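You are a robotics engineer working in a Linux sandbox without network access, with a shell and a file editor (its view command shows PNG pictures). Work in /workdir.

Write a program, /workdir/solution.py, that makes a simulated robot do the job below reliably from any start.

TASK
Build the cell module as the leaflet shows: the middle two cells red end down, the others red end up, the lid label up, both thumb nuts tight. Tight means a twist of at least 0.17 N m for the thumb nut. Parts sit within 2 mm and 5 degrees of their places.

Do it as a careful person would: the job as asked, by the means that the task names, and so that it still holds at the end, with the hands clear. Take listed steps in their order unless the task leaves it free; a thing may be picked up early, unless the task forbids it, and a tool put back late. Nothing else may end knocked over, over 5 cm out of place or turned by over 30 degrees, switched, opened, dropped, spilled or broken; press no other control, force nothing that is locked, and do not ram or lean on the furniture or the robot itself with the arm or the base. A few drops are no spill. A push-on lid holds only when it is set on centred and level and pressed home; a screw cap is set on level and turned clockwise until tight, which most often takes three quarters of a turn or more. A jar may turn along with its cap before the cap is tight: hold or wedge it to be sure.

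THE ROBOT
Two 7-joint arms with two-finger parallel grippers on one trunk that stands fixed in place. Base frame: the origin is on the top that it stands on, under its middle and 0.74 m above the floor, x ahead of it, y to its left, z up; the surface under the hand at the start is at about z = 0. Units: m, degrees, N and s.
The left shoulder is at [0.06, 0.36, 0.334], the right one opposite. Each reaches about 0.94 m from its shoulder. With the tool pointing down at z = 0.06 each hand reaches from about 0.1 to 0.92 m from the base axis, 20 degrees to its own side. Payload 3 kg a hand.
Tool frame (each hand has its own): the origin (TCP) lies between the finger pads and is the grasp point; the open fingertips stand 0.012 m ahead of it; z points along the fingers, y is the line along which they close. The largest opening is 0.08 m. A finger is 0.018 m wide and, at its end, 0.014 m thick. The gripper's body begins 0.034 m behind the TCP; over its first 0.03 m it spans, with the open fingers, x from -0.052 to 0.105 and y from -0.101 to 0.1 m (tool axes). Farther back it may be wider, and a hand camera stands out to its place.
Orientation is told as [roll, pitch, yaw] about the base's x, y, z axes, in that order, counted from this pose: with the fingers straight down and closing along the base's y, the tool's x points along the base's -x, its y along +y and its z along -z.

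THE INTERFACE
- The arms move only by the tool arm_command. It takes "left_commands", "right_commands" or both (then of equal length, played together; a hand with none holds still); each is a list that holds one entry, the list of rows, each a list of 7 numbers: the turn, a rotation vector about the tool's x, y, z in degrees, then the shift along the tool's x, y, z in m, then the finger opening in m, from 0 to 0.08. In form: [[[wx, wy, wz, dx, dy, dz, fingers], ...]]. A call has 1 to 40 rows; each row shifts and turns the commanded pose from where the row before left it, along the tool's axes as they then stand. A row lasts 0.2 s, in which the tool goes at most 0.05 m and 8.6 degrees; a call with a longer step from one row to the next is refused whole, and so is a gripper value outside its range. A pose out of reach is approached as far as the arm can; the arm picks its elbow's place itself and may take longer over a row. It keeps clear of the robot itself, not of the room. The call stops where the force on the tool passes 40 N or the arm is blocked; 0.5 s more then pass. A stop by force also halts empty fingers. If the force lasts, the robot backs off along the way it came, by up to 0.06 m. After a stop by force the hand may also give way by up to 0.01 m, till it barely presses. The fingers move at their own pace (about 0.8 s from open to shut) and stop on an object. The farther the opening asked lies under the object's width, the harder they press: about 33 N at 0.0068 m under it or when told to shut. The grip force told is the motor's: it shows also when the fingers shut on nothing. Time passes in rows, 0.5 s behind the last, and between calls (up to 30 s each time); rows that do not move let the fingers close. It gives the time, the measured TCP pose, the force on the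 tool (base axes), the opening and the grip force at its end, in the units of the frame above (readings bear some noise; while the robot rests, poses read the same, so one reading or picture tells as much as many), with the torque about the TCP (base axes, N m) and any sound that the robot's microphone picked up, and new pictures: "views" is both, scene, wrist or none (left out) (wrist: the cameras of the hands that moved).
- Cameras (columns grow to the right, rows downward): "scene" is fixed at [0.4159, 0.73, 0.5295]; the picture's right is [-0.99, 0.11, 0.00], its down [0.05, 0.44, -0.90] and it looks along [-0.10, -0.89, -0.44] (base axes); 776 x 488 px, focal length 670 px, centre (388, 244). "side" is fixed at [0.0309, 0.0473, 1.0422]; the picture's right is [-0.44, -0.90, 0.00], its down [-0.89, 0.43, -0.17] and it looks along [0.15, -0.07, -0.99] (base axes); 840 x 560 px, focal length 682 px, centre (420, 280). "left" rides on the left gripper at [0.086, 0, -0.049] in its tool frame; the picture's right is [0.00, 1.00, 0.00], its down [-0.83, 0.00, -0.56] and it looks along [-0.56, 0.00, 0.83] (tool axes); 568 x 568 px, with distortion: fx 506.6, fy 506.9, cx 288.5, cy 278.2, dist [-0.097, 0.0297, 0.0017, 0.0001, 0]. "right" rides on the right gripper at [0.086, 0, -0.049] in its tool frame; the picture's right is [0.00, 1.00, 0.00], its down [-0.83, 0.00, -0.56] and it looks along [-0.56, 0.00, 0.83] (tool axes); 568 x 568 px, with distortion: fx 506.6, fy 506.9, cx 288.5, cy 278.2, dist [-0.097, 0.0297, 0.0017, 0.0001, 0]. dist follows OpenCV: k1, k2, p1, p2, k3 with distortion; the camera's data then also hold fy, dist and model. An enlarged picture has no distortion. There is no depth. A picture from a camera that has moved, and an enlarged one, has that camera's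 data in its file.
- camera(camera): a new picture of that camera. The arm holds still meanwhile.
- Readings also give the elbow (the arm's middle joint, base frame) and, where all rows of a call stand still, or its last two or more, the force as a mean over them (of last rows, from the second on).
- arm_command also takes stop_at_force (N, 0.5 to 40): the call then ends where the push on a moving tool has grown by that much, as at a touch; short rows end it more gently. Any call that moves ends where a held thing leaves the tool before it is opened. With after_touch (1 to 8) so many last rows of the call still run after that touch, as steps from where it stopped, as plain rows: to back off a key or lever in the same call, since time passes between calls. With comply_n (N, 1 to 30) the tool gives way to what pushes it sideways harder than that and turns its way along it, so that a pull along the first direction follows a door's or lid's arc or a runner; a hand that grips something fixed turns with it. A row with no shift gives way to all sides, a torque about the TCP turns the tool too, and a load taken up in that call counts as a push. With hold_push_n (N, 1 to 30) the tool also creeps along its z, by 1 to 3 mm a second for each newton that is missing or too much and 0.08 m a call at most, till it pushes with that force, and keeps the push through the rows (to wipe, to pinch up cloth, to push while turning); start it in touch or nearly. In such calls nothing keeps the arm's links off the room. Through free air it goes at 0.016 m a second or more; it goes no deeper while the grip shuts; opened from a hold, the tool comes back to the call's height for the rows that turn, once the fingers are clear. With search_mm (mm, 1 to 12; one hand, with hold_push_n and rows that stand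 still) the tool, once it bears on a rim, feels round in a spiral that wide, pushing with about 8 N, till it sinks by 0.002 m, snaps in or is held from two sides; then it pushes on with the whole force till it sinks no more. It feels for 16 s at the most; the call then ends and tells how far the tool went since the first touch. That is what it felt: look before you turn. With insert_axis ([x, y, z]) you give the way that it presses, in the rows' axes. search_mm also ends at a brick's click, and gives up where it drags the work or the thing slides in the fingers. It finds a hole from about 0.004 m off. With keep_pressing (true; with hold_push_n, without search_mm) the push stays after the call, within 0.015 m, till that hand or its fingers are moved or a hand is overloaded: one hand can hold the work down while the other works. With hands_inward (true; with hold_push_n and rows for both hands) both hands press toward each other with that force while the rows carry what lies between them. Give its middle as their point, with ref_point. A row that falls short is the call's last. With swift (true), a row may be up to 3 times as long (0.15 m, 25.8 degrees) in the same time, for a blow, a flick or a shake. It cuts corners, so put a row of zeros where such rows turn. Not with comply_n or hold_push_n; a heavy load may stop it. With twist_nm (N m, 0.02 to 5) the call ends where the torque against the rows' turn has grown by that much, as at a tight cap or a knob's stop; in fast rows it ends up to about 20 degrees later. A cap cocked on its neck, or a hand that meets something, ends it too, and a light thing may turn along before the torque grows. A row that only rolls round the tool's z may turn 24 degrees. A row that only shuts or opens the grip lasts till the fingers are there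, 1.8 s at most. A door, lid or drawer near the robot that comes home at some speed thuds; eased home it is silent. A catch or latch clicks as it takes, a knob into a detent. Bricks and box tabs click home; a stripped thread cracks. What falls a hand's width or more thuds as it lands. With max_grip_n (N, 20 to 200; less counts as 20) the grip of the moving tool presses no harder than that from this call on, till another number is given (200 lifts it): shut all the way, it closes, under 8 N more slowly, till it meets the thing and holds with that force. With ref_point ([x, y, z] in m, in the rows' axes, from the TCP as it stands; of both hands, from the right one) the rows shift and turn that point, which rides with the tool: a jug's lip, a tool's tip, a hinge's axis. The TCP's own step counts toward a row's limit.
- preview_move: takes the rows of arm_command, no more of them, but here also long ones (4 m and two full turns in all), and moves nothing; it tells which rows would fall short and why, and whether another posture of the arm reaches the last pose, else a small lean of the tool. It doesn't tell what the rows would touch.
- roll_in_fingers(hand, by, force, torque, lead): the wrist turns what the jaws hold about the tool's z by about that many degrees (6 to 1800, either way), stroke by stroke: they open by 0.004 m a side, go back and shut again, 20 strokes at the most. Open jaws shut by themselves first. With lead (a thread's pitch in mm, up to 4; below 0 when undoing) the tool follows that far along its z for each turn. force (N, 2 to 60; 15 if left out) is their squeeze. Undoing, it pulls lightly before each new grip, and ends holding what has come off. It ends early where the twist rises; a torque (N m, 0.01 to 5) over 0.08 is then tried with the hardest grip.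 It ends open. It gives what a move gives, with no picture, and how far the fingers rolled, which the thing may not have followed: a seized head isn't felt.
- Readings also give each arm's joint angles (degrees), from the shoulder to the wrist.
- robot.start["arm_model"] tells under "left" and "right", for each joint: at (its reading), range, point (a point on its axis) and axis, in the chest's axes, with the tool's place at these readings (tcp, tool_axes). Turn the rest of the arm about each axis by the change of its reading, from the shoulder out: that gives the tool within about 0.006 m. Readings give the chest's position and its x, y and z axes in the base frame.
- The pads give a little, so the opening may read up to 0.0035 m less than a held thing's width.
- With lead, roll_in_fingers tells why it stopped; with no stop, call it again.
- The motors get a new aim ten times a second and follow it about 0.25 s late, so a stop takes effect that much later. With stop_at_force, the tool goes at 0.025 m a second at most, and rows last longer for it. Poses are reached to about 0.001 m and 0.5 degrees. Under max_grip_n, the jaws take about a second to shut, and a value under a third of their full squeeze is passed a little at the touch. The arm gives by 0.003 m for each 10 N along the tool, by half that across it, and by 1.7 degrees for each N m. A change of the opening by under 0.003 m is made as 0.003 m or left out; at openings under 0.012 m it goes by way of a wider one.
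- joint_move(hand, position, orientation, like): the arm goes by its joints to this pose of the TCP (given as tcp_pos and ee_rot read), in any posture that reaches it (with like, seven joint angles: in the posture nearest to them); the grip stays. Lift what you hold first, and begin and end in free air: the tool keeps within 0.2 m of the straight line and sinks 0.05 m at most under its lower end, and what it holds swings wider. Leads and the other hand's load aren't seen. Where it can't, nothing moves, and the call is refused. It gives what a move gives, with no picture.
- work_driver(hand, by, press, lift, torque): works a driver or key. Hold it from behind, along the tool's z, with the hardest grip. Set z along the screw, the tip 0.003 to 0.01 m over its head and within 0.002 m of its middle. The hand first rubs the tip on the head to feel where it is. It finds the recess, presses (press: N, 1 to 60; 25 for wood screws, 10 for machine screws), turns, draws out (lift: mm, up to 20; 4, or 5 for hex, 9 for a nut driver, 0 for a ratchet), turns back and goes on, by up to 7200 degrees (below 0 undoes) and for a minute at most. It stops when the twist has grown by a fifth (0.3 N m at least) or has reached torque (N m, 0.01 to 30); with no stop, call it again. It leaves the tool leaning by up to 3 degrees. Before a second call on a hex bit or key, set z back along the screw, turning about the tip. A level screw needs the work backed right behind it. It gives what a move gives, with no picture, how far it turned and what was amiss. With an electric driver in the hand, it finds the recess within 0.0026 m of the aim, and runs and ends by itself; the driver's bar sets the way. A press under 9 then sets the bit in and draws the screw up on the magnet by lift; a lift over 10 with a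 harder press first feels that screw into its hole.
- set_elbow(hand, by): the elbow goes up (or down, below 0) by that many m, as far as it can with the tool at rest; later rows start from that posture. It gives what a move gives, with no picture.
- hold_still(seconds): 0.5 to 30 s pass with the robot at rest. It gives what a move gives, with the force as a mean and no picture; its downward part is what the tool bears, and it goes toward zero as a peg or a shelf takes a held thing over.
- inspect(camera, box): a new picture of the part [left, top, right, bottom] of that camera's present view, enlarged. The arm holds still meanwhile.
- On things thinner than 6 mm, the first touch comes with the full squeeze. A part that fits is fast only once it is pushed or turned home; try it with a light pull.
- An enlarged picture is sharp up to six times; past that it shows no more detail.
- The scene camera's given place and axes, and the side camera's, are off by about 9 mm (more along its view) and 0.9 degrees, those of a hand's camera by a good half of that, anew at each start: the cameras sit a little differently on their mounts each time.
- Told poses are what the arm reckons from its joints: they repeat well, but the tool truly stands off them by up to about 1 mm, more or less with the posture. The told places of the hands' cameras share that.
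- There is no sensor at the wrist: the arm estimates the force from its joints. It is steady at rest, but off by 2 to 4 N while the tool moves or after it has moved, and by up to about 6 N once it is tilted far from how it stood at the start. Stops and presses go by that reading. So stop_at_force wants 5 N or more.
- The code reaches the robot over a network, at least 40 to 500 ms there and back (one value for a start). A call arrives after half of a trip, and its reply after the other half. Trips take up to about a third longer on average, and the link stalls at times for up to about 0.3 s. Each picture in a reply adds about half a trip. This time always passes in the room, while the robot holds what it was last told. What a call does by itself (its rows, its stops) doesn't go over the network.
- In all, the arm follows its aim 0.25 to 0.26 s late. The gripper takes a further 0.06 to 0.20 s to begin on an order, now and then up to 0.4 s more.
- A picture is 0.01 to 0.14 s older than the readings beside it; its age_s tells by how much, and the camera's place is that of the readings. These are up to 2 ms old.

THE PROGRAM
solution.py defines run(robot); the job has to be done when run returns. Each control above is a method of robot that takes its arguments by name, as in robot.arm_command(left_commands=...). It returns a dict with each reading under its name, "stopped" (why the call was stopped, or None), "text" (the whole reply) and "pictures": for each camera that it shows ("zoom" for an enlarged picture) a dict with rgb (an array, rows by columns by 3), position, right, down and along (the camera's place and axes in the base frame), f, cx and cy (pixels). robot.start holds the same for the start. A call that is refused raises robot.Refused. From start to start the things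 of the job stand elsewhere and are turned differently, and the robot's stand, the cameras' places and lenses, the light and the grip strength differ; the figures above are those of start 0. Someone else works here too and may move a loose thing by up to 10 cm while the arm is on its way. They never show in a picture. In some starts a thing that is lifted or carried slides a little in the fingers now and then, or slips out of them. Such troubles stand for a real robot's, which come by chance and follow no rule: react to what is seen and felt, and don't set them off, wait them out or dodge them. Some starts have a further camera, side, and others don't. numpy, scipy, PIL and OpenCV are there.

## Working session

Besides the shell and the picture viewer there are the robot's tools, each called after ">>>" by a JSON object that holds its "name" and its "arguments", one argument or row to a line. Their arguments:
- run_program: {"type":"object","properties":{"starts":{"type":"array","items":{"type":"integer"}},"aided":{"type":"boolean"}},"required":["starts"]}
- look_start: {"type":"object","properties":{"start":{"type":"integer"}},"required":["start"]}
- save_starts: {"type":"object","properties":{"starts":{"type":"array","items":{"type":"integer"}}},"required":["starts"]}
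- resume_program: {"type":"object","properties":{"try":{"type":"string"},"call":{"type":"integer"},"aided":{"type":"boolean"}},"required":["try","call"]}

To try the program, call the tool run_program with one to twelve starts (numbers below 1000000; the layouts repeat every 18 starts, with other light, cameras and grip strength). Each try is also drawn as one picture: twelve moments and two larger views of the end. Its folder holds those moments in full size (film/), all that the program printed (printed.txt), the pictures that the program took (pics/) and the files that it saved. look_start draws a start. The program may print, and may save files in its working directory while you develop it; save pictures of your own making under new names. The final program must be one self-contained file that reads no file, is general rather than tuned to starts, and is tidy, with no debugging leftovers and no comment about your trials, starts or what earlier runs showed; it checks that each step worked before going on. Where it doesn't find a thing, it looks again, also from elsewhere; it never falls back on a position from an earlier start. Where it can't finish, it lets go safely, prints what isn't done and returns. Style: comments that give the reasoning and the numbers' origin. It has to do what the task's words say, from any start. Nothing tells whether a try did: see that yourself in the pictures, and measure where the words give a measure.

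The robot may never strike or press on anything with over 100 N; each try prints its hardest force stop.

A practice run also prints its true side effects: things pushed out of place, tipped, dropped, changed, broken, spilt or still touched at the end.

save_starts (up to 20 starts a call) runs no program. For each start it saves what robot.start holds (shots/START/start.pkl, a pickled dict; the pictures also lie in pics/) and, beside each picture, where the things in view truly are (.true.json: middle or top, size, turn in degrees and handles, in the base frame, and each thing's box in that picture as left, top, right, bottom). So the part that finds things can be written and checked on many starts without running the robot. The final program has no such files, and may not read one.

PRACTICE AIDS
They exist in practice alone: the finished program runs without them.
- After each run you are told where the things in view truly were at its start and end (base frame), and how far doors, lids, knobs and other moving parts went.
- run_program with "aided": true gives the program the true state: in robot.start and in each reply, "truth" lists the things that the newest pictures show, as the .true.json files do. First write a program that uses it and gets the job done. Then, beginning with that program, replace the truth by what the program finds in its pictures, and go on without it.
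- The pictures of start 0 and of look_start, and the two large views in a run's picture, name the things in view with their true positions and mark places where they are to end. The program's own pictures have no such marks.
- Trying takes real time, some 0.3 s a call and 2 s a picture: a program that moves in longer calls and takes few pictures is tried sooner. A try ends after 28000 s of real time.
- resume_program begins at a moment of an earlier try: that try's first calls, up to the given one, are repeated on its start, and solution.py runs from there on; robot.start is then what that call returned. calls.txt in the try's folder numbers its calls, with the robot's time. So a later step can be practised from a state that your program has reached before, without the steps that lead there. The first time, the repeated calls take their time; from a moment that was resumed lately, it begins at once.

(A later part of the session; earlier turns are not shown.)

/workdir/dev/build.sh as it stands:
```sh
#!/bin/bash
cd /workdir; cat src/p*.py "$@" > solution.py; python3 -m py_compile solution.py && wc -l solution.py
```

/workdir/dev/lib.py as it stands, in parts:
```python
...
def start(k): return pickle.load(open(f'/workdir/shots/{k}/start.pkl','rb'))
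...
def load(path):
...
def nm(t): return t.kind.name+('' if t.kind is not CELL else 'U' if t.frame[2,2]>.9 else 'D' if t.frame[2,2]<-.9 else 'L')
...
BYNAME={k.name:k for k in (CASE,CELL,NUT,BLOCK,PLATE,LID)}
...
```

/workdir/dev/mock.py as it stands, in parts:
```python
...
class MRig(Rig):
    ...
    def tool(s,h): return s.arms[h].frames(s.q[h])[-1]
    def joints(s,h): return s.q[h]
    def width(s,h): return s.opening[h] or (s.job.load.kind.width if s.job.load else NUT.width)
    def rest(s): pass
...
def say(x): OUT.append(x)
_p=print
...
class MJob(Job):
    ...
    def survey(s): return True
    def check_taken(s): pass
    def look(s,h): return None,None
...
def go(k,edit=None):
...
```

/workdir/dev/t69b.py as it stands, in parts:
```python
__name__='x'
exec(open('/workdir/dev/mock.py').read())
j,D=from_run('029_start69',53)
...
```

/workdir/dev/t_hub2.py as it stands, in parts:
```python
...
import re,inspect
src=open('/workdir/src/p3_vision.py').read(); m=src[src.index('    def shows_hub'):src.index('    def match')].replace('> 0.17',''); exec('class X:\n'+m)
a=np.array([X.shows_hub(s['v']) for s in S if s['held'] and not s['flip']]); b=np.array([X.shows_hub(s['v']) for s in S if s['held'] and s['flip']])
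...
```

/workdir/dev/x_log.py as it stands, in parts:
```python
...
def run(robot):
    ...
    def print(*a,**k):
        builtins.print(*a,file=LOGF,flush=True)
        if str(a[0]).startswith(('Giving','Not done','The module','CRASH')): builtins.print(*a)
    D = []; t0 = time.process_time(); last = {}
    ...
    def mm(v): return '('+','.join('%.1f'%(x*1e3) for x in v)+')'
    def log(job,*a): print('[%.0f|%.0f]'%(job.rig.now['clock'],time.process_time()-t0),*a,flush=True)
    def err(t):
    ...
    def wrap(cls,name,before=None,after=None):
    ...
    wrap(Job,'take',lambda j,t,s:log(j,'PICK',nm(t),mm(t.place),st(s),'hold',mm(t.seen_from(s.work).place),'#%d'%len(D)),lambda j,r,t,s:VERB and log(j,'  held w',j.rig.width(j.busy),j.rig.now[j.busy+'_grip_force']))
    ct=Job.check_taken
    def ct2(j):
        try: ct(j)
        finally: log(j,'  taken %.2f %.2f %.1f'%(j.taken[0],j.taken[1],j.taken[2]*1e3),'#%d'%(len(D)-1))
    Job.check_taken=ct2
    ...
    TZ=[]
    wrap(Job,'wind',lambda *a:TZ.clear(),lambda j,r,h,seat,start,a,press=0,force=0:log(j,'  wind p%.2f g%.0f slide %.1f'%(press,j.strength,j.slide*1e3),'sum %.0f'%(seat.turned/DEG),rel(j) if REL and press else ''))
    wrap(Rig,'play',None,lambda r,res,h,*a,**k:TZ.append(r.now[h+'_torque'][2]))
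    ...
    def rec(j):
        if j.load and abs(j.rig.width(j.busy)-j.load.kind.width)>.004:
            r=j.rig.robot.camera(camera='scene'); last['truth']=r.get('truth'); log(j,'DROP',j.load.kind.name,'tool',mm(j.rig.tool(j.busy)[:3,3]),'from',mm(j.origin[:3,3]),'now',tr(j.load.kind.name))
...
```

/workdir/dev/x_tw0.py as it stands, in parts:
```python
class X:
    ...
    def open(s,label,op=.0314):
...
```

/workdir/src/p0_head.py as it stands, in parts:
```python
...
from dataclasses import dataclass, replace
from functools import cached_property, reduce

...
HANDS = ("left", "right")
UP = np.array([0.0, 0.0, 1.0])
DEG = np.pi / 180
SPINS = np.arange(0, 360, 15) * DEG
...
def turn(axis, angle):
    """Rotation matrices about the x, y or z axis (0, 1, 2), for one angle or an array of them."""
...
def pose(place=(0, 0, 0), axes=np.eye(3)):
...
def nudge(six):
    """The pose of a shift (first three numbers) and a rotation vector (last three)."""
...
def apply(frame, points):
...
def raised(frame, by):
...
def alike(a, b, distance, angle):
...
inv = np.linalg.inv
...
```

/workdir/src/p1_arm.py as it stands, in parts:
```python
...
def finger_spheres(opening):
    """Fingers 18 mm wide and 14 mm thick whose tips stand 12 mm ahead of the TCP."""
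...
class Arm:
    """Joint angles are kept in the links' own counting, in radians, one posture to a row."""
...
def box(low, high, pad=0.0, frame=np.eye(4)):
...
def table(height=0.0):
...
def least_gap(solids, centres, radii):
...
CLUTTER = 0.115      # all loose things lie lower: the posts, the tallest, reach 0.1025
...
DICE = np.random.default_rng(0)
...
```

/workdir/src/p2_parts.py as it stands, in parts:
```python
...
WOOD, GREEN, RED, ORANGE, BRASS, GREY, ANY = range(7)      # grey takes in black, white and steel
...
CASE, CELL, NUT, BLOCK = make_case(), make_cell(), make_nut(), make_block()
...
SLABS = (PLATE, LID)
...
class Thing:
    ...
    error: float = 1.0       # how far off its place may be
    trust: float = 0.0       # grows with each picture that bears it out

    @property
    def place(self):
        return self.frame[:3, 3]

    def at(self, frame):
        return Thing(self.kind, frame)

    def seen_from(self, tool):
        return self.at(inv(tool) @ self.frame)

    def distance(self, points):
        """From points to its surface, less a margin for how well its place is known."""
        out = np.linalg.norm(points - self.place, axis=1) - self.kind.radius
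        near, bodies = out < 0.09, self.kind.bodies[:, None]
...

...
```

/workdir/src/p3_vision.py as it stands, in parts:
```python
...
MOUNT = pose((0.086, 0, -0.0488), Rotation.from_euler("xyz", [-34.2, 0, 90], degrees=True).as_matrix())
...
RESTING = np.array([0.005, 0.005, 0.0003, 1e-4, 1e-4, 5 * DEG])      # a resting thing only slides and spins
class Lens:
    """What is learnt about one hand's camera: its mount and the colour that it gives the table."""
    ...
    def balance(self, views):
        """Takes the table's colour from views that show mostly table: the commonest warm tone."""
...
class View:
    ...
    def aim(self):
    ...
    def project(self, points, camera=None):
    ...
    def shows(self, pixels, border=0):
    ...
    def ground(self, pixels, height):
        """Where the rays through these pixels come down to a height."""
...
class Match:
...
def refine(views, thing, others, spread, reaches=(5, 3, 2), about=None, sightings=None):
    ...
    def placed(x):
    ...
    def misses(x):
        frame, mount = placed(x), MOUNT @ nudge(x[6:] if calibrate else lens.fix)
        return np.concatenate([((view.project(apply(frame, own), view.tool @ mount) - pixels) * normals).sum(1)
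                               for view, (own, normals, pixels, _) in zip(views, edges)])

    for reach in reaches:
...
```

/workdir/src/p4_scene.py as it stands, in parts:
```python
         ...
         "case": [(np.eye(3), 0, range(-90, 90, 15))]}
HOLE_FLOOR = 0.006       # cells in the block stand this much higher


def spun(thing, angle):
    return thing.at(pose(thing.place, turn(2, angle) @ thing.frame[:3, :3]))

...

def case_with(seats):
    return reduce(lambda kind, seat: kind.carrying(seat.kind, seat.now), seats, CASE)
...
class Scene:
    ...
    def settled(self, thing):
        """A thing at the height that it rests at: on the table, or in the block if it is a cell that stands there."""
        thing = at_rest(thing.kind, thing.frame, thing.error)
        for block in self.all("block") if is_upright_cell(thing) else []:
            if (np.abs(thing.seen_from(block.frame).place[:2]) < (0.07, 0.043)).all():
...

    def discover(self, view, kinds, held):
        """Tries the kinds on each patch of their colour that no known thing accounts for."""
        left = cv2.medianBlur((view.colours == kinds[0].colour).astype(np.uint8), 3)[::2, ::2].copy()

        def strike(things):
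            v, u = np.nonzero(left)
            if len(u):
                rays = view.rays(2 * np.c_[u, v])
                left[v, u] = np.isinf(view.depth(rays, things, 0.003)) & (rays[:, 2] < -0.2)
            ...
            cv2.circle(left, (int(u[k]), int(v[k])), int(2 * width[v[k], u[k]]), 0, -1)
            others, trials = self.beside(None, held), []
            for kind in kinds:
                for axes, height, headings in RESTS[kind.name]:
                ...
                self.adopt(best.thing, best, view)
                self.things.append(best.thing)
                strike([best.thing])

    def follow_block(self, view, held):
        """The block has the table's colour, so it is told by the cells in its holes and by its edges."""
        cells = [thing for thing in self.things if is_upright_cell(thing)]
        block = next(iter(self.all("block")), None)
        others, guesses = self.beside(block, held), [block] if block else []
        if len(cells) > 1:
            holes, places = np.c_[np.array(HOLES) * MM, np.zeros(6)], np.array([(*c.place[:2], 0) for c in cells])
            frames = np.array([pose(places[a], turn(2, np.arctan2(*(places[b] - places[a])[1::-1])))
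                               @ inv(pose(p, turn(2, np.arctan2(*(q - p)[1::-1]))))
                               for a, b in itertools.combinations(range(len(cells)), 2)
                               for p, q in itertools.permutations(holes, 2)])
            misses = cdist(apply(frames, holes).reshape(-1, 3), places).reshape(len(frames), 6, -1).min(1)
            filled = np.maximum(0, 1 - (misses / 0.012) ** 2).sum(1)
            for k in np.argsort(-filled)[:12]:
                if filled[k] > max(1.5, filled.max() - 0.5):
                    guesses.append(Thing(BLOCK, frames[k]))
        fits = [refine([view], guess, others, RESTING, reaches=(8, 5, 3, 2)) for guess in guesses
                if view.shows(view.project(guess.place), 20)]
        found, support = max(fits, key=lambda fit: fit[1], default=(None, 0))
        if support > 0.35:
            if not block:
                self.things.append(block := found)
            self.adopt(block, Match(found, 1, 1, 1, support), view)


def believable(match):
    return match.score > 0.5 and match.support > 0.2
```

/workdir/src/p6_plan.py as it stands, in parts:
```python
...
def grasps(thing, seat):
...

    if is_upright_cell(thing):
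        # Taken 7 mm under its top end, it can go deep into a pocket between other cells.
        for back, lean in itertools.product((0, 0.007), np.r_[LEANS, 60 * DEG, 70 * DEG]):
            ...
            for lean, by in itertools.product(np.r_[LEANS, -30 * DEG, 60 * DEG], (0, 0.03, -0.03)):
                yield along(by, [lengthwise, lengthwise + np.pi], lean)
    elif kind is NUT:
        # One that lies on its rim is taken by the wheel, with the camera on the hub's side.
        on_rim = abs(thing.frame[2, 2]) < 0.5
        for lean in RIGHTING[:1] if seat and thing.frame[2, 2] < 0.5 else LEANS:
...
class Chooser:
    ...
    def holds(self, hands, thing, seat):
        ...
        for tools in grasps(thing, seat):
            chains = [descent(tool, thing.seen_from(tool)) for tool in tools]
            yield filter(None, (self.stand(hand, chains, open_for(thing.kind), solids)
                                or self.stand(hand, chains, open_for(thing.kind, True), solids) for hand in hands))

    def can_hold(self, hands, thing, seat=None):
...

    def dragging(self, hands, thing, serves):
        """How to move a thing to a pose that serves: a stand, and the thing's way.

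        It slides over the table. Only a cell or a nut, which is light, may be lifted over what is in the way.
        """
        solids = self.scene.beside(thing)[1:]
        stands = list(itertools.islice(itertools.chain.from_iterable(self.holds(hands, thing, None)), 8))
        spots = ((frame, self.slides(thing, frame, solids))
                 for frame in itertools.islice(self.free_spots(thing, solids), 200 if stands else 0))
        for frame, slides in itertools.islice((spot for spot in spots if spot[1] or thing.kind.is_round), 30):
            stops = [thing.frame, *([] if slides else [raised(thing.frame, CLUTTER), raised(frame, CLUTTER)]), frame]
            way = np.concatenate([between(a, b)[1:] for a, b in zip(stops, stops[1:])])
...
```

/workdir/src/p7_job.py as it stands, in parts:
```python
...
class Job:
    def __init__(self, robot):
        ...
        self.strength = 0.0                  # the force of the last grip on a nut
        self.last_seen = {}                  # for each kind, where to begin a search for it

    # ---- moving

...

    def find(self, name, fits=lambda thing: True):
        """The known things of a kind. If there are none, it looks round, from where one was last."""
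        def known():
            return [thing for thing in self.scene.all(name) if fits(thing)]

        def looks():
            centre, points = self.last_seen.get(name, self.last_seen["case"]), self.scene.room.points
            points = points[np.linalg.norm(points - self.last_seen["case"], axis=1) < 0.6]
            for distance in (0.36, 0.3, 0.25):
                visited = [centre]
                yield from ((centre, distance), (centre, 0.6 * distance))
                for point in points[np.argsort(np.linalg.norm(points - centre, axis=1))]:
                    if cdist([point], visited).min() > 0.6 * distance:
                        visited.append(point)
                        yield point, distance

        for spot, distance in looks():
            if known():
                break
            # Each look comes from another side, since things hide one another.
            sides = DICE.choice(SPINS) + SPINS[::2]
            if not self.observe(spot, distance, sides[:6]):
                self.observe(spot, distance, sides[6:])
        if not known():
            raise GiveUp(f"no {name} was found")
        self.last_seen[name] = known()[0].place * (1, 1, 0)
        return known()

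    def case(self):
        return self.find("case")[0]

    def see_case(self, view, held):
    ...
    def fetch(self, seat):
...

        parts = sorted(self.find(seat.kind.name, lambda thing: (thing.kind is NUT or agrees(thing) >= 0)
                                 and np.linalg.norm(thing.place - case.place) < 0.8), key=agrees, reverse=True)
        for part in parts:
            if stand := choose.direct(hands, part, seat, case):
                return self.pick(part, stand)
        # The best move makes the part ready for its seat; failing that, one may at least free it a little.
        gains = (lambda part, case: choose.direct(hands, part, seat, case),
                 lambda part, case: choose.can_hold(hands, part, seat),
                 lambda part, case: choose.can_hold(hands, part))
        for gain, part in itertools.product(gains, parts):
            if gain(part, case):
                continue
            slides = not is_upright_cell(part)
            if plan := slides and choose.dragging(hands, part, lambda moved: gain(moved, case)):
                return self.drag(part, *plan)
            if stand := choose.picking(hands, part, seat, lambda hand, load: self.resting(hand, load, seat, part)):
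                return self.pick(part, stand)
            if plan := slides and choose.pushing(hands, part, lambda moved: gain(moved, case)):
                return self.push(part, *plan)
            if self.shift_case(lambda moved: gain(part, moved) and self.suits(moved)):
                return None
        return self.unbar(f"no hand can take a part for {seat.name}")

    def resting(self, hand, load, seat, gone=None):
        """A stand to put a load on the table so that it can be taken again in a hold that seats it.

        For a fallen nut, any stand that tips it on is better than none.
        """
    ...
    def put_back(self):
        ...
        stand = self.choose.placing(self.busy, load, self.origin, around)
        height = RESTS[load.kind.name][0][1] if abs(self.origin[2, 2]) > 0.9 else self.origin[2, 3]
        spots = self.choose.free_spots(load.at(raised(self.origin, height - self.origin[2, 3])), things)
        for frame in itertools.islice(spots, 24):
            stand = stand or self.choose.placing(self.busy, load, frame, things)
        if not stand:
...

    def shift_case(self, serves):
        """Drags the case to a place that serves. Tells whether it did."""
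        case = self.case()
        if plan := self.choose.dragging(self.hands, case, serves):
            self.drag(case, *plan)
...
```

View /workdir/v/m.png

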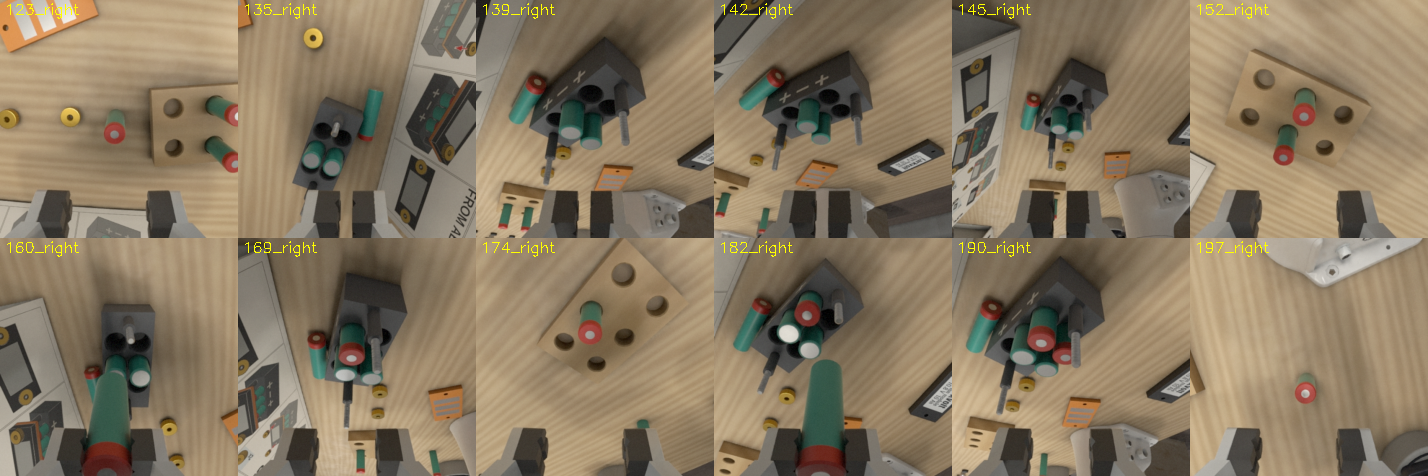

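```bash
cd /workdir && cat >> dev/lib.py <<'E'
def from_pics(run):
    """Views of a plain run, from its pictures; the lenses are uncalibrated."""
    L,V={},{}
    for f in sorted(glob.glob(f'/workdir/runs/{run}/pics/*.png'),key=lambda f:int(f.split('/')[-1].split('_')[0])):
        n,h=f.split('/')[-1][:-4].split('_')[:2]
        if h not in HANDS or int(n)==0: continue
        p=json.load(open(f[:-4]+'.json')); p['rgb']=cv2.imread(f)[:,:,::-1].copy()
        L.setdefault(h,Lens(p))
        ax=Rotation.from_matrix(np.stack([p[k] for k in ('right','down','along')],1)).as_matrix()
        V[int(n)]=View(p,pose(p['position'],ax)@inv(MOUNT),.08,L[h])
    first=list(V.values())[:10]
    for h in L: L[h].balance([v for v in first if v.lens is L[h]])
    return V,L
E
cat > dev/t_b.py <<'E'
__name__='x'
exec(open('/workdir/dev/mock.py').read())
V,L=from_pics('045_start610397')
def edit(j):
    j.scene.room=Room(list(V.values())[:10],j.scene.things)
    j.filled=j.seats[:5]; j.done=list(j.filled); j.seats=j.seats; j.scene.build_up(j.filled)
    j.scene.things=[t for t in j.scene.things if t.kind is not CELL]
    s=Scene(j.rig.arms,j.scene.room); s.things=[t for t in j.scene.things if t.kind.name=='case']
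    s.build_up(j.filled); s.update(V[190],colours=(GREEN,))
    c=[t for t in s.all('cell')][0]; c.frame[:2,3]=(.388,-.594); c.error=.003
    _p(c.frame,[ (t.kind.name,t.place) for t in j.scene.things]); j.scene.things.append(c)
    _p('leaflet edge',[x for x in np.arange(.3,.6,.01) if j.scene.room.distance(np.array([[x,-.594,.005]]))[0]<0][:1])
    j.seats=j.seats; j.build=lambda:[j.insist(lambda:j.finish(s),s.name) for s in j.seats[5:]]
go(17,edit)
E
time python3 dev/t_b.py
```

```text
[[-0.     0.998 -0.066  0.388]
 [-0.    -0.066 -0.998 -0.594]
 [-1.    -0.     0.     0.011]
 [ 0.     0.     0.     1.   ]] [('case', array([ 0.34 , -0.634,  0.   ])), ('plate', array([ 0.174, -0.452,  0.   ])), ('lid', array([ 0.096, -0.634,  0.   ])), ('nut', array([ 0.299, -0.424,  0.   ])), ('nut', array([ 0.302, -0.506,  0.   ])), ('block', array([ 0.304, -0.248,  0.   ]))]
leaflet edge [np.float64(0.4300000000000001)]
17 GIVEUP no hand can take a part for cell 6 21s jm 0 
real	0m22.249s
user	0m22.817s
sys	0m0.603s
```

```bash
cd /workdir && grep -n "kind\.width\|open_for(\|NUT.width\|let_go(" src/*.py | cut -c1-170; sed -n '/^def box/,/^def table/p;/^class Box/,/^def box/p' src/p1_arm.py | head -30; cat dev/x_common.py | head -30
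```

```text
src/p6_plan.py:70:def open_for(kind, narrow=False):
src/p6_plan.py:72:    return kind.width + (0.007 if narrow else 0.016)
src/p6_plan.py:113:    elif kind.width == CASE.width:
src/p6_plan.py:201:        stand = self.stand(hand, [descent(tool, load) for tool in tools], open_for(load.kind, True), solids,
src/p6_plan.py:210:                yield self.stand(hand, [descent(tool, load)], open_for(NUT, True), solids)
src/p6_plan.py:227:            stands = [self.stand(hand, chains, open_for(NUT, True), solids, turning(sweep)) for hand in hands]
src/p6_plan.py:237:            yield filter(None, (self.stand(hand, chains, open_for(thing.kind), solids)
src/p6_plan.py:238:                                or self.stand(hand, chains, open_for(thing.kind, True), solids) for hand in hands))
src/p7_job.py:100:        if abs(self.rig.width(self.busy) - self.load.kind.width) > 0.004:
src/p7_job.py:346:    def let_go(self, kind):
src/p7_job.py:348:        self.rig.grip(self.busy, open_for(kind, True))
src/p7_job.py:356:        self.let_go(thing.kind)
src/p7_job.py:429:        self.check_room(stand, tools, np.vstack([finger_spheres(open_for(kind, True)), load_spheres(self.load)]),
src/p7_job.py:479:        self.let_go(seat.kind)
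src/p7_job.py:522:        if abs(rig.width(hand) - NUT.width) > 0.002:
src/p7_job.py:530:        rig.grip(hand, open_for(NUT, True))
src/p7_job.py:563:        self.rig.grip(hand, open_for(NUT, True))
src/p7_job.py:626:        lost = load and abs(rig.width(hand) - load.kind.width) > 0.004
def box(low, high, pad=0.0, frame=np.eye(4)):
    return Solid(frame @ pose(np.add(low, high) / 2), np.subtract(high, low) / 2, pad)


def table(height=0.0):


def extra(t): return [l for l in t.split('\n') if not l.startswith(('left','right','chest','clock','head','stops so far'))]
class X:
    def __init__(s,robot,h):
        s.r=robot; s.rig=Rig(robot); s.h=h; s.rig.opening[h]=.0314; s.S=s.rig.aim[h]; s.r0=None; s.a=0
    def cam(s):
        T=s.r.camera(camera=s.h)['truth']
        c=[t for t in T if t['name']=='module lid']; n=min((t for t in T if t['name']=='thumb nut'),key=lambda t:np.linalg.norm(s.S[:3,3]-t['centre']))
        s.S=pose(n['centre'][:2]+[.1115],s.S[:3,:3]); r=c[0]['yaw']-n['yaw']
        if s.r0 is not None: s.a+=(r-s.r0+180)%360-180
        s.r0=r
        return 'c%.0f r%+.0f'%(c[0]['yaw'],s.a)
    def home(s,dz=0): s.rig.glide(s.h,raised(s.S,dz))
    def top(s,depth,ang,w=0,step=9,back=False,**k):
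        rig,h=s.rig,s.h
        s.home(.012); rig.grip(h,w)
        if back: rig.roll(h,ang*DEG)
        rig.glide(h,raised(rig.aim[h],.0073-.012-depth),speed=.02); F=rig.now[h+'_ft_force'][2]
        n=max(1,round(ang/step)); f=rig.play(h,rig.aim[h]@pose(axes=turn(2,np.arange(1,n+1)*(-1 if back else 1)*ang/n*DEG)),**k)
        o='F%.0f>%.0f%s '%(F,rig.now[h+'_ft_force'][2],(' FS' if '40 N' in f else ' S') if f else '')
        rig.glide(h,raised(rig.aim[h],.006+depth)); s.home(.012); rig.grip(h,.0314); s.stop=f
        return o+s.cam()
```

```bash
cd /workdir && cp -r src bak/src_044_final && python3 - <<'E'
def sub(p,*pairs):
    s=open(p).read()
    for a,b in pairs:
        assert s.count(a)==1,(p,s.count(a),a)
        s=s.replace(a,b)
    open(p,'w').write(s)

sub('src/p2_parts.py',
("""    trust: float = 0.0       # grows with each picture that bears it out

    @property
    def place(self):
        return self.frame[:3, 3]

    def at(self, frame):
        return Thing(self.kind, frame)
""","""    trust: float = 0.0       # grows with each picture that bears it out
    perched: bool = False    # whether it has fallen onto or against something, so that it is raised or tilted

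    @property
    def place(self):
        return self.frame[:3, 3]

    @property
    def width(self):
        \"\"\"What the fingers close on, for a thing that is given in the tool's frame: a cell may be held by its ends.\"\"\"
        return np.ptp(CELL.corners[:, 2]) if self.kind is CELL and abs(self.frame[1, 2]) > 0.9 else self.kind.width

    def at(self, frame):
        return Thing(self.kind, frame, perched=self.perched)
"""))

sub('src/p3_vision.py',
("""        frame, mount = placed(x), MOUNT @ nudge(x[6:] if calibrate else lens.fix)
        return np.concatenate([((view.project(apply(frame, own), view.tool @ mount) - pixels) * normals).sum(1)
                               for view, (own, normals, pixels, _) in zip(views, edges)])
""","""        frame = placed(x)
        cameras = [view.tool @ MOUNT @ nudge(x[6:]) if calibrate else view.camera for view in views]
        return np.concatenate([((view.project(apply(frame, own), camera) - pixels) * normals).sum(1)
                               for view, camera, (own, normals, pixels, _) in zip(views, cameras, edges)])
"""))

sub('src/p4_scene.py',
("""HOLE_FLOOR = 0.006       # cells in the block stand this much higher
""","""HOLE_FLOOR = 0.006       # cells in the block stand this much higher
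# For a perched thing: the tilts to try, and how far the nearest of the guesses may then be off.
TILTS = [np.eye(3)] + [turn(2, way) @ turn(0, tilt * DEG) @ turn(2, -way) for tilt in (17, 35) for way in SPINS[::4]]
PERCHED = np.array([0.01] * 3 + [10 * DEG] * 3)
"""),
("""        thing = at_rest(thing.kind, thing.frame, thing.error)
        for block in""","""        if thing.perched:
            return thing
        thing = at_rest(thing.kind, thing.frame, thing.error)
        for block in"""),
("""    def discover(self, view, kinds, held):
        \"\"\"Tries the kinds on each patch of their colour that no known thing accounts for.\"\"\"
        left = cv2.medianBlur((view.colours == kinds[0].colour).astype(np.uint8), 3)[::2, ::2].copy()
""","""    def patches(self, view, colour, held=None):
        \"\"\"Yields a pixel amid each patch of a colour that no known thing accounts for, the widest first.\"\"\"
        left = cv2.medianBlur((view.colours == colour).astype(np.uint8), 3)[::2, ::2].copy()
"""),
("""            if len(u):
                rays = view.rays(2 * np.c_[u, v])""","""            if len(u) and things:
                rays = view.rays(2 * np.c_[u, v])"""),
("""            others, trials = self.beside(None, held), []
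            for kind in kinds:""","""            known = len(self.things)
            yield pixel
            strike(self.things[known:])

    def discover(self, view, kinds, held):
        \"\"\"Tries the kinds, in the ways that they can rest on the table, on each new patch of their colour.\"\"\"
        for pixel in self.patches(view, kinds[0].colour, held):
            others, trials = self.beside(None, held), []
            for kind in kinds:"""),
("""                self.things.append(best.thing)
                strike([best.thing])
""","""                self.things.append(best.thing)

    def discover_perched(self, views, kind, spot):
        \"\"\"Finds a part near a spot whatever its height and tilt, which takes views from several sides.

        One view tells which ways it may be turned; the others tell how far along the line of sight it is.
        \"\"\"
        def is_near(place):
            return np.linalg.norm((place - spot)[:2]) < 0.13

        def score(thing):
            matches = [view.match(thing, others) for view in views]
            return sum(match.score * match.seen for match in matches) / max(1.5, sum(match.seen for match in matches))

        self.things = [thing for thing in self.things
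                       if thing.kind is not kind or is_upright_cell(thing) or not is_near(thing.place)]
        others = self.beside(None)
        stances = [tilt @ turn(2, yaw * DEG) @ axes
                   for axes, _, headings in RESTS[kind.name] for yaw in headings for tilt in TILTS]
        for view in views:
            for place in itertools.islice(filter(is_near, (view.ground(pixel, 0.04)[0]
                                                           for pixel in self.patches(view, kind.colour))), 3):
                rough = sorted((view.match(Thing(kind, pose(place, axes)), others, 0.7 * kind.radius)
                                for axes in stances), key=lambda match: -match.score)
                guesses = [match.thing.at(pose(view.ground(view.project(match.thing.place), height)[0],
                                               match.thing.frame[:3, :3]))
                           for match in rough[:24] if match.score > 0.35 for height in np.arange(0, CLUTTER, 0.007)]
                fits = [refine(views, guess, others, PERCHED, (12, 8, 5, 3, 2))
                        for guess in sorted(guesses, key=score)[-8:]]
                thing, support = max(fits, key=lambda fit: score(fit[0]) * fit[1], default=(None, 0))
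                if support > 0.3 and score(thing) > 0.6:
                    axis = thing.frame[:3, 2]
                    if kind.is_round:      # how it is turned about its own axis doesn't show: keep its y level
                        thing.frame[:3, :3] = turn(2, np.arctan2(*axis[1::-1])) @ turn(1, np.arccos(axis[2]))
                    thing.error, thing.perched = 0.004, not alike(thing.frame, self.settled(thing).frame, 0.003, 4 * DEG)
                    return self.things.append(self.settled(thing))
        return None
"""))

sub('src/p6_plan.py',
('''def open_for(kind, narrow=False):
    """The opening that leaves a thing ample room, or just enough: to let go, and in tight spots."""
    return kind.width + (0.007 if narrow else 0.016)
''','''def open_for(held, narrow=False):
    """The opening that leaves a load or a kind ample room, or just enough: to let go, and in tight spots."""
    return min(0.08, held.width + (0.007 if narrow else 0.016))
'''),
("""    if is_upright_cell(thing):
        # Taken 7 mm""","""    if thing.perched:
        # It is taken as if it lay on the table, but 2 mm higher, since its height is only good to that.
        level = at_rest(kind, thing.frame, 0)
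        for tools in grasps(level, seat):
            tools = [thing.frame @ inv(level.frame) @ raised(tool, 0.002) for tool in tools]
            if tools := [tool for tool in tools if abs(tool[2, 1]) < np.sin(30 * DEG)]:
                yield tools
    elif is_upright_cell(thing):
        # Taken 7 mm"""),
("""                yield along(by, [lengthwise, lengthwise + np.pi], lean)
""","""                yield along(by, [lengthwise, lengthwise + np.pi], lean)
            for lean in LEANS:      # by its ends, if it lies close along something
                yield along(0, [lengthwise + np.pi / 2, lengthwise - np.pi / 2], lean)
"""),
("""open_for(load.kind, True), solids,
                           turning(sweep), hasty)""","""open_for(load, True), solids,
                           turning(sweep), hasty)"""),
("""            chains = [descent(tool, thing.seen_from(tool)) for tool in tools]
            yield filter(None, (self.stand(hand, chains, open_for(thing.kind), solids)
                                or self.stand(hand, chains, open_for(thing.kind, True), solids) for hand in hands))
""","""            chains, load = [descent(tool, thing.seen_from(tool)) for tool in tools], thing.seen_from(tools[0])
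            yield filter(None, (self.stand(hand, chains, open_for(load), solids)
                                or self.stand(hand, chains, open_for(load, True), solids) for hand in hands))
"""),
('''    def dragging(self, hands, thing, serves):
        """How to move a thing to a pose that serves: a stand, and the thing's way.

        It slides over the table. Only a cell or a nut, which is light, may be lifted over what is in the way.
        """
        solids = self.scene.beside(thing)[1:]
        stands = list(itertools.islice(itertools.chain.from_iterable(self.holds(hands, thing, None)), 8))
        spots = ((frame, self.slides(thing, frame, solids))
                 for frame in itertools.islice(self.free_spots(thing, solids), 200 if stands else 0))
        for frame, slides in itertools.islice((spot for spot in spots if spot[1] or thing.kind.is_round), 30):
''','''    def dragging(self, hands, thing, serves, keep_out=()):
        """How to move a thing to a pose that serves: a stand, and the thing's way.

        It slides over the table. Only a cell or a nut, which is light, may be lifted over what is in the way;
        one that stands upright, and whatever is perched, has to be.
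        """
        solids, lifted = self.scene.beside(thing)[1:], thing.perched or is_upright_cell(thing)
        stands = list(itertools.islice(itertools.chain.from_iterable(self.holds(hands, thing, None)), 8))
        frames = self.free_spots(at_rest(thing.kind, thing.frame, 0), [*solids, *keep_out])
        spots = ((frame, not lifted and self.slides(thing, frame, solids))
                 for frame in itertools.islice(frames, 200 if stands else 0))
        for frame, slides in itertools.islice((spot for spot in spots if spot[1] or lifted or thing.kind.is_round), 30):
'''))

sub('src/p7_job.py',
("""        self.last_seen = {}                  # for each kind, where to begin a search for it
""","""        self.last_seen = {}                  # for each kind, where to begin a search for it
        self.examined = []                   # places where a part that no hand could take has been looked at closely
"""),
("- self.load.kind.width) > 0.004:","- self.load.width) > 0.004:"),
("- load.kind.width) > 0.004","- load.width) > 0.004"),
('''    def find(self, name, fits=lambda thing: True):
        """The known things of a kind. If there are none, it looks round, from where one was last."""
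        def known():
            return [thing for thing in self.scene.all(name) if fits(thing)]

        def looks():
            centre, points = self.last_seen.get(name, self.last_seen["case"]), self.scene.room.points
            points = points[np.linalg.norm(points - self.last_seen["case"], axis=1) < 0.6]
            for distance in (0.36, 0.3, 0.25):
                visited = [centre]
                yield from ((centre, distance), (centre, 0.6 * distance))
                for point in points[np.argsort(np.linalg.norm(points - centre, axis=1))]:
                    if cdist([point], visited).min() > 0.6 * distance:
                        visited.append(point)
                        yield point, distance

        for spot, distance in looks():
            if known():
                break
            # Each look comes from another side, since things hide one another.
            sides = DICE.choice(SPINS) + SPINS[::2]
            if not self.observe(spot, distance, sides[:6]):
                self.observe(spot, distance, sides[6:])
        if not known():
            raise GiveUp(f"no {name} was found")
        self.last_seen[name] = known()[0].place * (1, 1, 0)
        return known()

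    def case(self):
        return self.find("case")[0]
''','''    def glance(self, spot, distance):
        """Each look at the table comes from another side, since things hide one another."""
        sides = DICE.choice(SPINS) + SPINS[::2]
        return self.observe(spot, distance, sides[:6]) or self.observe(spot, distance, sides[6:])

    def examine(self, kind, spot):
        """Looks at a spot from four sides, for a part that has fallen onto or against something there."""
        spot, first = np.r_[spot[:2], 0.03], DICE.choice(SPINS)
        views = [self.observe(spot, 0.27, first + side + SPINS[:5]) for side in SPINS[::6]]
        self.scene.discover_perched(list(filter(None, views)), kind, spot)

    def search(self, kind):
        """Looks round for a kind of thing, from where one was last, and yields after each look."""
        centre, points = self.last_seen.get(kind.name, self.last_seen["case"]), self.scene.room.points
        points = points[np.linalg.norm(points - self.last_seen["case"], axis=1) < 0.6]
        for distance in (0.36, 0.3, 0.25):
            yield self.glance(centre, distance)
            yield self.glance(centre, 0.6 * distance)
            perches = [thing.place for thing in self.scene.things if not thing.kind.is_round and kind is not CASE]
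            for place in sorted(perches, key=lambda place: np.linalg.norm(place - centre)):
                yield self.examine(kind, place)
            visited = [centre]
            for point in points[np.argsort(np.linalg.norm(points - centre, axis=1))]:
                if cdist([point], visited).min() > 0.6 * distance:
                    visited.append(point)
                    yield self.glance(point, distance)

    def find(self, kind, fits=lambda thing: True):
        """The known things of a kind. If there are none, it searches."""
        def known():
            return [thing for thing in self.scene.all(kind.name) if fits(thing)]

        if not known() and not any(known() for _ in self.search(kind)):
            raise GiveUp(f"no {kind.name} was found")
        self.last_seen[kind.name] = known()[0].place * (1, 1, 0)
        return known()

    def case(self):
        return self.find(CASE)[0]
'''),
("""    def let_go(self, kind):
        self.load = None
        self.rig.grip(self.busy, open_for(kind, True))
""","""    def let_go(self, held):
        self.load = None
        self.rig.grip(self.busy, open_for(held, True))
"""),
("self.let_go(thing.kind)","self.let_go(self.load)"),
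("self.find(seat.kind.name, lambda","self.find(seat.kind, lambda"),
("""        return self.unbar(f"no hand can take a part for {seat.name}")
""","""        for part in parts:
            if all(np.linalg.norm(part.place - place) > 0.03 for place in self.examined):
                self.examined.append(part.place)
                return self.examine(part.kind, part.place)      # it may not lie as it seems to
        if not any(map(self.make_way, parts)):
            self.unbar(f"no hand can take a part for {seat.name}")
        return None

    def make_way(self, part):
        \"\"\"Moves the nearest thing that can be moved out of the hand's way, 0.1 m round a part. Tells whether it did.\"\"\"
        def gap(thing):
            return thing.distance(part.place[None])[0]

        keep_out = [box(part.place, part.place, 0.11)]
        for other in sorted(self.scene.beside(part)[1:], key=gap):
            if gap(other) > 0.1 or other.kind is BLOCK or is_upright_cell(other) and other.frame[2, 2] < 0:
                continue      # the block is no part of the job, and a cell can't stand on its button
            if other.kind.name == "case":
                if self.shift_case(self.suits, keep_out):
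                    return True
            elif plan := self.choose.dragging(self.hands, other, partial(self.choose.can_hold, self.hands), keep_out):
                self.drag(other, *plan)
                return True
        return False
"""),
("""        height = RESTS[load.kind.name][0][1] if abs(self.origin[2, 2]) > 0.9 else self.origin[2, 3]
        spots = self.choose.free_spots(load.at(raised(self.origin, height - self.origin[2, 3])), things)
        for frame in itertools.islice(spots, 24):
""","""        for frame in itertools.islice(self.choose.free_spots(at_rest(load.kind, self.origin, 0), things), 24):
"""),
("""        self.check_room(stand, tools, np.vstack([finger_spheres(open_for(kind, True)), load_spheres(self.load)]),
""","""        self.check_room(stand, tools, np.vstack([finger_spheres(stand.opening), load_spheres(self.load)]),
"""),
("""    def shift_case(self, serves):""","""    def shift_case(self, serves, keep_out=()):"""),
("self.choose.dragging(self.hands, case, serves):","self.choose.dragging(self.hands, case, serves, keep_out):"))
sub('src/p0_head.py',("import cached_property, reduce","import cached_property, partial, reduce"))
E
sed -i 's/s.job.load.kind.width if/s.job.load.width if/; s/    def check_taken(s): pass/    def check_taken(s): pass\n    def examine(s,k,p): say("EXAM")/' dev/mock.py
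dev/build.sh; awk 'length>120 {print FILENAME": "FNR}' src/*.py; time python3 dev/t_b.py
```

```text
2416 solution.py
src/p4_scene.py: 255
[[-0.     0.998 -0.066  0.388]
 [-0.    -0.066 -0.998 -0.594]
 [-1.    -0.     0.     0.011]
 [ 0.     0.     0.     1.   ]] [('case', array([ 0.34 , -0.634,  0.   ])), ('plate', array([ 0.174, -0.452,  0.   ])), ('lid', array([ 0.096, -0.634,  0.   ])), ('nut', array([ 0.299, -0.424,  0.   ])), ('nut', array([ 0.302, -0.506,  0.   ])), ('block', array([ 0.304, -0.248,  0.   ]))]
leaflet edge [np.float64(0.4300000000000001)]
17 OK 51s jm 42 DRAG(-5,-6,0) r:case DRAG(-21,-16,0) r:L/-10 r:L/-20 r:plate/50@-13 SET r:plate r:lid/10 r:nut DRAG(5,-2,0) r:nut/10 r:nut
real	0m52.288s
user	0m53.015s
sys	0m0.761s
```

```bash
cd /workdir && cat > dev/t_perch.py <<'E'
exec(open('/workdir/dev/lib.py').read())
V,L=from_pics('045_start318464'); st=start(8)
arms={h:Arm(h,st) for h in HANDS}; first=list(V.values())[:10]
s=Scene(arms,Room(first)); case=Thing(CASE,pose((.269,-.01,0)))
for h,ns in (('right',(57,61,64,68)),('left',(73,77,80,84))):
    views=[V[n] for n in ns]+[v for v in first if v.lens is L[h] and v.shows(v.project(case.place),60)]
    S=[refine([v],s.home_in(v,case,[s.robot],.03).thing,[s.robot],SEATED*4,(12,8,5,3,2))[0] for v in views]
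    print(h,refine(views,case,[s.robot],RESTING*(3,3,1,1,1,1),(2,3,2,2),sightings=S)[1],L[h].fix)
for v in V.values(): v.aim()
for n in list(V)[:18]: s.update(V[n])
s.build_up(leaflet_seats()[:1])
for n in (115,120,139,142,145,157): s.update(V[n])
print([(nm(t),t.place) for t in s.things])
for ns in ((115,120,142,157),(142,157,166,160),(120,142),(115,)):
    keep=list(s.things); t0=time.time(); s.discover_perched([V[n] for n in ns],CELL,np.array([.31,.195,0]))
    new=[t for t in s.things if t not in keep]; print(ns,'%.1fs'%(time.time()-t0),[(t.place,t.frame[:3,2],t.perched) for t in new]); 
    if new: found=new[0]; pickle.dump([(t.kind.name,t.frame,t.error,t.perched) for t in s.things],open('/workdir/dev/perch.pkl','wb')) if len(ns)==4 else 0
    s.things=keep
E
python3 dev/t_perch.py
```

```text
right 0.6382474837181764 [-0.     0.003 -0.005 -0.004  0.003  0.005]
left 0.6351016360932077 [-0.007  0.002  0.009 -0.003  0.001  0.005]
[('lid', array([ 0.284, -0.169, -0.   ])), ('case', array([ 0.271, -0.01 , -0.   ])), ('cellU', array([0.469, 0.131, 0.035])), ('nut', array([0.305, 0.077, 0.   ])), ('nut', array([ 0.4  , -0.024, -0.   ])), ('plate', array([ 0.127, -0.213, -0.   ])), ('cellU', array([0.287, 0.198, 0.041])), ('cellU', array([0.336, 0.189, 0.041])), ('block', array([ 0.311,  0.194, -0.   ]))]
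(115, 120, 142, 157) 14.8s [(array([0.313, 0.256, 0.034]), array([ 0.871, -0.491, -0.003]), True)]
(142, 157, 166, 160) 16.1s [(array([0.313, 0.256, 0.033]), array([ 0.872, -0.49 ,  0.001]), True)]
(120, 142) 18.5s [(array([0.313, 0.256, 0.034]), array([ 0.868, -0.497,  0.004]), True)]
(115,) 12.2s []
```

```bash
cd /workdir && nproc && cat > dev/t_a2.py <<'E'
__name__='x'
exec(open('/workdir/dev/mock.py').read())
def edit(j):
    j.scene.things=[Thing(BYNAME[n],f,e,1,p) for n,f,e,p in pickle.load(open('/workdir/dev/perch.pkl','rb'))]
    j.scene.things.append(Thing(CELL,pose((.185,.287,.035)),.003))
    j.filled=j.seats[:1]; j.done=list(j.filled); j.scene.build_up(j.filled)
    j.build=lambda:[j.insist(lambda:j.finish(s),s.name) for s in j.seats[1:6]]
go(8,edit)
E
time python3 dev/t_a2.py
cat > dev/t_drop.py <<'E'
__name__='x'
exec(open('/workdir/dev/mock.py').read())
# a red-down cell has fallen: somewhere close to a thing or the leaflet, or onto the block
def make(k,seed):
    def edit(j):
        rng=np.random.default_rng(seed); T=j.scene.things
        down=[t for t in T if t.kind is CELL and t.frame[2,2]<-.9]
        for t in down: T.remove(t)
        j.filled=j.seats[:1]; j.done=list(j.filled); j.scene.build_up(j.filled)
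        blk=[t for t in T if t.kind is BLOCK]; case=j.case()
        for _ in range(5000):
            on=seed%3==0 and blk
            R=turn(2,rng.uniform(0,7))@LYING
            if on: c=Thing(CELL,blk[0].frame@pose((rng.uniform(-.065,.065),rng.uniform(-.04,.04),.0345),R),.004,1,True)
            else: c=Thing(CELL,pose(rng.choice([case,*blk]).place*(1,1,0)+(*rng.normal(0,.1,2),.0105),R),.003)
            P=apply(c.frame,np.outer(np.linspace(-.03,.03,7),UP))
            g=least_gap([t for t in T if not(on and t.kind is BLOCK)]+[j.scene.robot]+j.scene.room.solids,P,np.full(7,.0095))
            if 0<g<(1 if on else .012) and c.place[0]>.03: break
        T.append(c); say(('ON' if on else '')+str(np.round(c.place[:2]*100)))
        j.build=lambda:[j.insist(lambda:j.finish(s),s.name) for s in j.seats[1:2]]
    return edit
for seed in eval(sys.argv[1]): go(seed//3%18,make(seed//3%18,seed))
E
for i in 0 1 2 3; do (OMP_NUM_THREADS=1 timeout 500 python3 dev/t_drop.py "range($i,54,4)" 200 > /tmp/d$i.txt 2>&1 &) ; done; sleep 300; cat /tmp/d[0-3].txt | sort -n | cut -c1-190
```

```text
2
8 OK 8s jm 28 DRAG(7,6,0) r:L r:L/-20 r:U r:U r:U r:U/-20
0 OK 125s jm 21 [25. -7.] DRAG(3,0,60) l:case DRAG(-0,3,60) l:case DRAG(11,15,0) l:L/30 r:L/-20
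0 OK 24s jm 16 [26.  1.] DRAG(15,-9,0) l:case DRAG(7,1,0) l:L/10 l:L/-20
0 OK 30s jm 15 ON[19. 16.] DRAG(3,0,60) l:case DRAG(16,4,0) r:L/10 l:L/-10
1 OK 3s jm 10 (noblock) [ 11. -11.] DRAG(19,-14,0) l:L l:L/-20
1 OK 3s jm 10 (noblock) [29. -3.] DRAG(7,-4,0) l:L/-10 l:L/-10
1 OK 3s jm 9 (noblock) [ 31. -19.] DRAG(2,-3,0) l:L l:L/-20
2 OK 21s jm 11 ON[31.  6.] DRAG(-0,-6,0) r:case r:L/-20 x
2 OK 229s jm 9 [19. 13.] EXAM DRAG(3,-13,0) l:U r:L/-10 x
2 OK 31s jm 12 [27.  3.] DRAG(-0,-6,0) r:case DRAG(2,-4,0) l:L l:L/-20
3 OK 1s jm 8 [30.  3.] l:L/-20
3 OK 1s jm 9 ON[34. 25.] r:L/-20
3 OK 4s jm 12 [46. 17.] DRAG(0,10,0) l:L/40 r:L/-10
4 OK 2s jm 6 ON[26. 10.] l:L/-10 x
4 OK 5s jm 9 [25. -2.] DRAG(9,-24,0) l:L/20 l:L/-20
5 OK 1s jm 8 [21. -8.] l:L/-20
5 OK 2s jm 7 [ 30. -12.] r:L/-10
5 OK 3s jm 9 ON[35. 12.] DRAG(5,17,0) r:L/10 r:L/-20
6 OK 6s jm 10 [38. 11.] DRAG(-2,7,0) l:L r:L/-10
7 OK 2s jm 10 ON[35.  8.] DRAG(7,6,0) l:L r:L/-20
8 OK 1s jm 8 ON[31. 19.] l:L/-20
8 OK 2s jm 9 [36.  9.] DRAG(4,-4,0) l:L l:L/-10
9 OK 110s jm 13 [18. 15.] DRAG(6,-11,0) r:case DRAG(15,16,0) r:L r:L/-20 x
9 OK 6s jm 11 [42. 16.] DRAG(3,12,0) l:L r:L/-10
10 OK 5s jm 10 (noblock) [ 24. -14.] DRAG(1,-2,0) l:L l:L/-10
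11 OK 2s jm 10 ON[32. 11.] DRAG(-10,3,0) r:L r:L/-10
12 OK 8s jm 13 ON[25. 12.] DRAG(16,-16,0) r:case l:L/-20
13 OK 1s jm 7 [ 42. -20.] l:L/-20
14 OK 4s jm 9 [36. 27.] DRAG(-0,5,0) l:L r:L/-10 x
16 OK 2s jm 7 ON[30. 21.] r:L/-20
17 OK 5s jm 10 [ 26. -15.] DRAG(1,4,0) l:L/10 r:L/-20
real	0m8.568s
user	0m8.488s
sys	0m0.119s
```

```bash
cd /workdir && python3 - <<'E'
def sub(p,*pairs):
    s=open(p).read()
    for a,b in pairs:
        assert s.count(a)==1,(p,s.count(a),a)
        s=s.replace(a,b)
    open(p,'w').write(s)
s=open('src/p4_scene.py').read()
a=s.index('    def discover_perched'); b=s.index('    def follow_block')
s=s[:a]+'''    def discover_perched(self, views, kind, spot):
        """Finds a part near a spot whatever its height and tilt, given views from several sides."""
        def is_near(place):
            return np.linalg.norm((place - spot)[:2]) < 0.13

        self.things = [thing for thing in self.things
                       if thing.kind is not kind or is_upright_cell(thing) or not is_near(thing.place)]
        for view in views:
            places = filter(is_near, (view.ground(pixel, 0.04)[0] for pixel in self.patches(view, kind.colour)))
            for place in itertools.islice(places, 3):
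                if thing := fit_freely(view, views, kind, place, self.beside(None)):
                    thing.error, level = 0.004, self.settled(thing).frame
                    thing.perched = not alike(thing.frame, level, 0.003, 4 * DEG)
                    self.things.append(self.settled(thing))
                    return

'''+s[b:]
s=s.replace('''def case_with(seats):''','''def fit_freely(first, views, kind, place, others):
    """A part that one view shows in the direction of a place, at any height and tilt; or None.

    That view tells how it may be turned, and the others tell how far along the line of sight it is.
    """
    def score(thing):
        matches = [view.match(thing, others) for view in views]
        return sum(match.score * match.seen for match in matches) / max(1.5, sum(match.seen for match in matches))

    stances = (tilt @ turn(2, yaw * DEG) @ axes
               for axes, _, headings in RESTS[kind.name] for yaw in headings for tilt in TILTS)
    rough = sorted((first.match(Thing(kind, pose(place, axes)), others, 0.7 * kind.radius) for axes in stances),
                   key=lambda match: -match.score)
    guesses = [Thing(kind, pose(first.ground(first.project(match.thing.place), height)[0], match.thing.frame[:3, :3]))
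               for match in rough[:24] if match.score > 0.35 for height in np.arange(0, CLUTTER, 0.007)]
    fits = [refine(views, guess, others, PERCHED, (12, 8, 5, 3, 2)) for guess in sorted(guesses, key=score)[-8:]]
    thing, support = max(fits, key=lambda fit: score(fit[0]) * fit[1], default=(None, 0))
    if support < 0.3 or score(thing) < 0.6:
        return None
    if kind.is_round:      # its turn about its own axis doesn't show, so its y is kept level
        axis = thing.frame[:3, 2]
        thing.frame[:3, :3] = turn(2, np.arctan2(*axis[1::-1])) @ turn(1, np.arccos(np.clip(axis[2], -1, 1)))
    return thing


def case_with(seats):''')
open('src/p4_scene.py','w').write(s)
E
awk 'length>120 {print FILENAME": "FNR}' src/*.py
cat > dev/x_drop.py <<'E'


# experiment: every part is dropped once from carrying height, over its origin, the case or another thing
_deliver, _build = Job.deliver, Job.build
RNG = np.random.default_rng()
def deliver(j, seat):
    if not getattr(seat, 'dropped', False):
        seat.dropped = True
        rig, hand = j.rig, j.busy
        big = [t for t in j.scene.things if not t.kind.is_round]
        spot = big[RNG.integers(len(big))].place if RNG.random() < .7 else j.origin[:3, 3]
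        spot = spot + np.r_[RNG.normal(0, .02, 2), 0]
        cur = rig.aim[hand] @ j.load.frame
        low = apply(cur, j.load.kind.corners)[:, 2].min()
        frame = pose((spot[0], spot[1], cur[2, 3] + CLUTTER + .01 - low), cur[:3, :3])
        st = j.choose.placing(hand, j.load, frame, j.scene.things)
        if st:
            j.go(st); j.move(hand, st.work)
        print('STAGE', seat.name, np.round(rig.aim[hand][:3, 3] * 1e3))
        rig.grip(hand, j.load.width + .01); rig.rest(); rig.rest(); rig.grip(hand, 0)
        j.check_hold()
    return _deliver(j, seat)
def build(j):
    j.insist(j.survey, "looking round")
    j.done += j.seats[3:6] if SHORT else []
    for seat in j.seats:
        if seat in j.done: continue
        j.done.sort(key=j.seats.index)
        try: j.insist(lambda: j.finish(seat), seat.name)
        except GiveUp as e:
            print('LOST', seat.name, e); j.recover()
            if j.load: j.put_back()
            if seat.kind in SLABS: return
            j.done.append(seat)
Job.deliver, Job.build = deliver, build
Job.tighten = lambda j, s: True
SHORT = False
E
python3 - <<'E'
s=open('/workdir/dev/x_log.py').read()
s=s.replace("j.taken[0],j.taken[1],j.taken[2]*1e3","0,0,0").replace("j.slide*1e3","0").replace("j.load.kind.width","j.load.width")
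s=s.replace("    ct=Job.check_taken\n","    wrap(Job,'examine',None,lambda j,r,k,p:log(j,'EXAMINE',k.name,mm(p[:2]),'#%d'%len(D),[(mm(t.place),'%.0f'%(np.arccos(t.frame[2,2])/DEG),t.perched,err(t)) for t in j.scene.all(k.name) if t.perched or not is_upright_cell(t)]))\n    wrap(Job,'make_way',None,lambda j,r,p:log(j,'MAKE_WAY',r))\n    ct=Job.check_taken\n")
s=s.replace("'Giving','Not done','The module','CRASH'","'Giving','Not done','The module','CRASH','LOST'")
open('/workdir/dev/x_log.py','w').write(s)
E
sleep 150; cat /tmp/d[0-3].txt | wc -l; grep -v " OK " /tmp/d[0-3].txt | cut -c1-200; pkill -f t_drop; python3 dev/t_perch.py | tail -4; dev/build.sh dev/x_drop.py dev/x_log.py
```

```text
34
(115, 120, 142, 157) 14.1s [(array([0.313, 0.256, 0.034]), array([ 0.871, -0.491, -0.003]), True)]
(142, 157, 166, 160) 15.5s [(array([0.313, 0.256, 0.033]), array([ 0.872, -0.49 ,  0.001]), True)]
(120, 142) 17.7s [(array([0.313, 0.256, 0.034]), array([ 0.868, -0.497,  0.004]), True)]
(115,) 11.1s []
2551 solution.py
```

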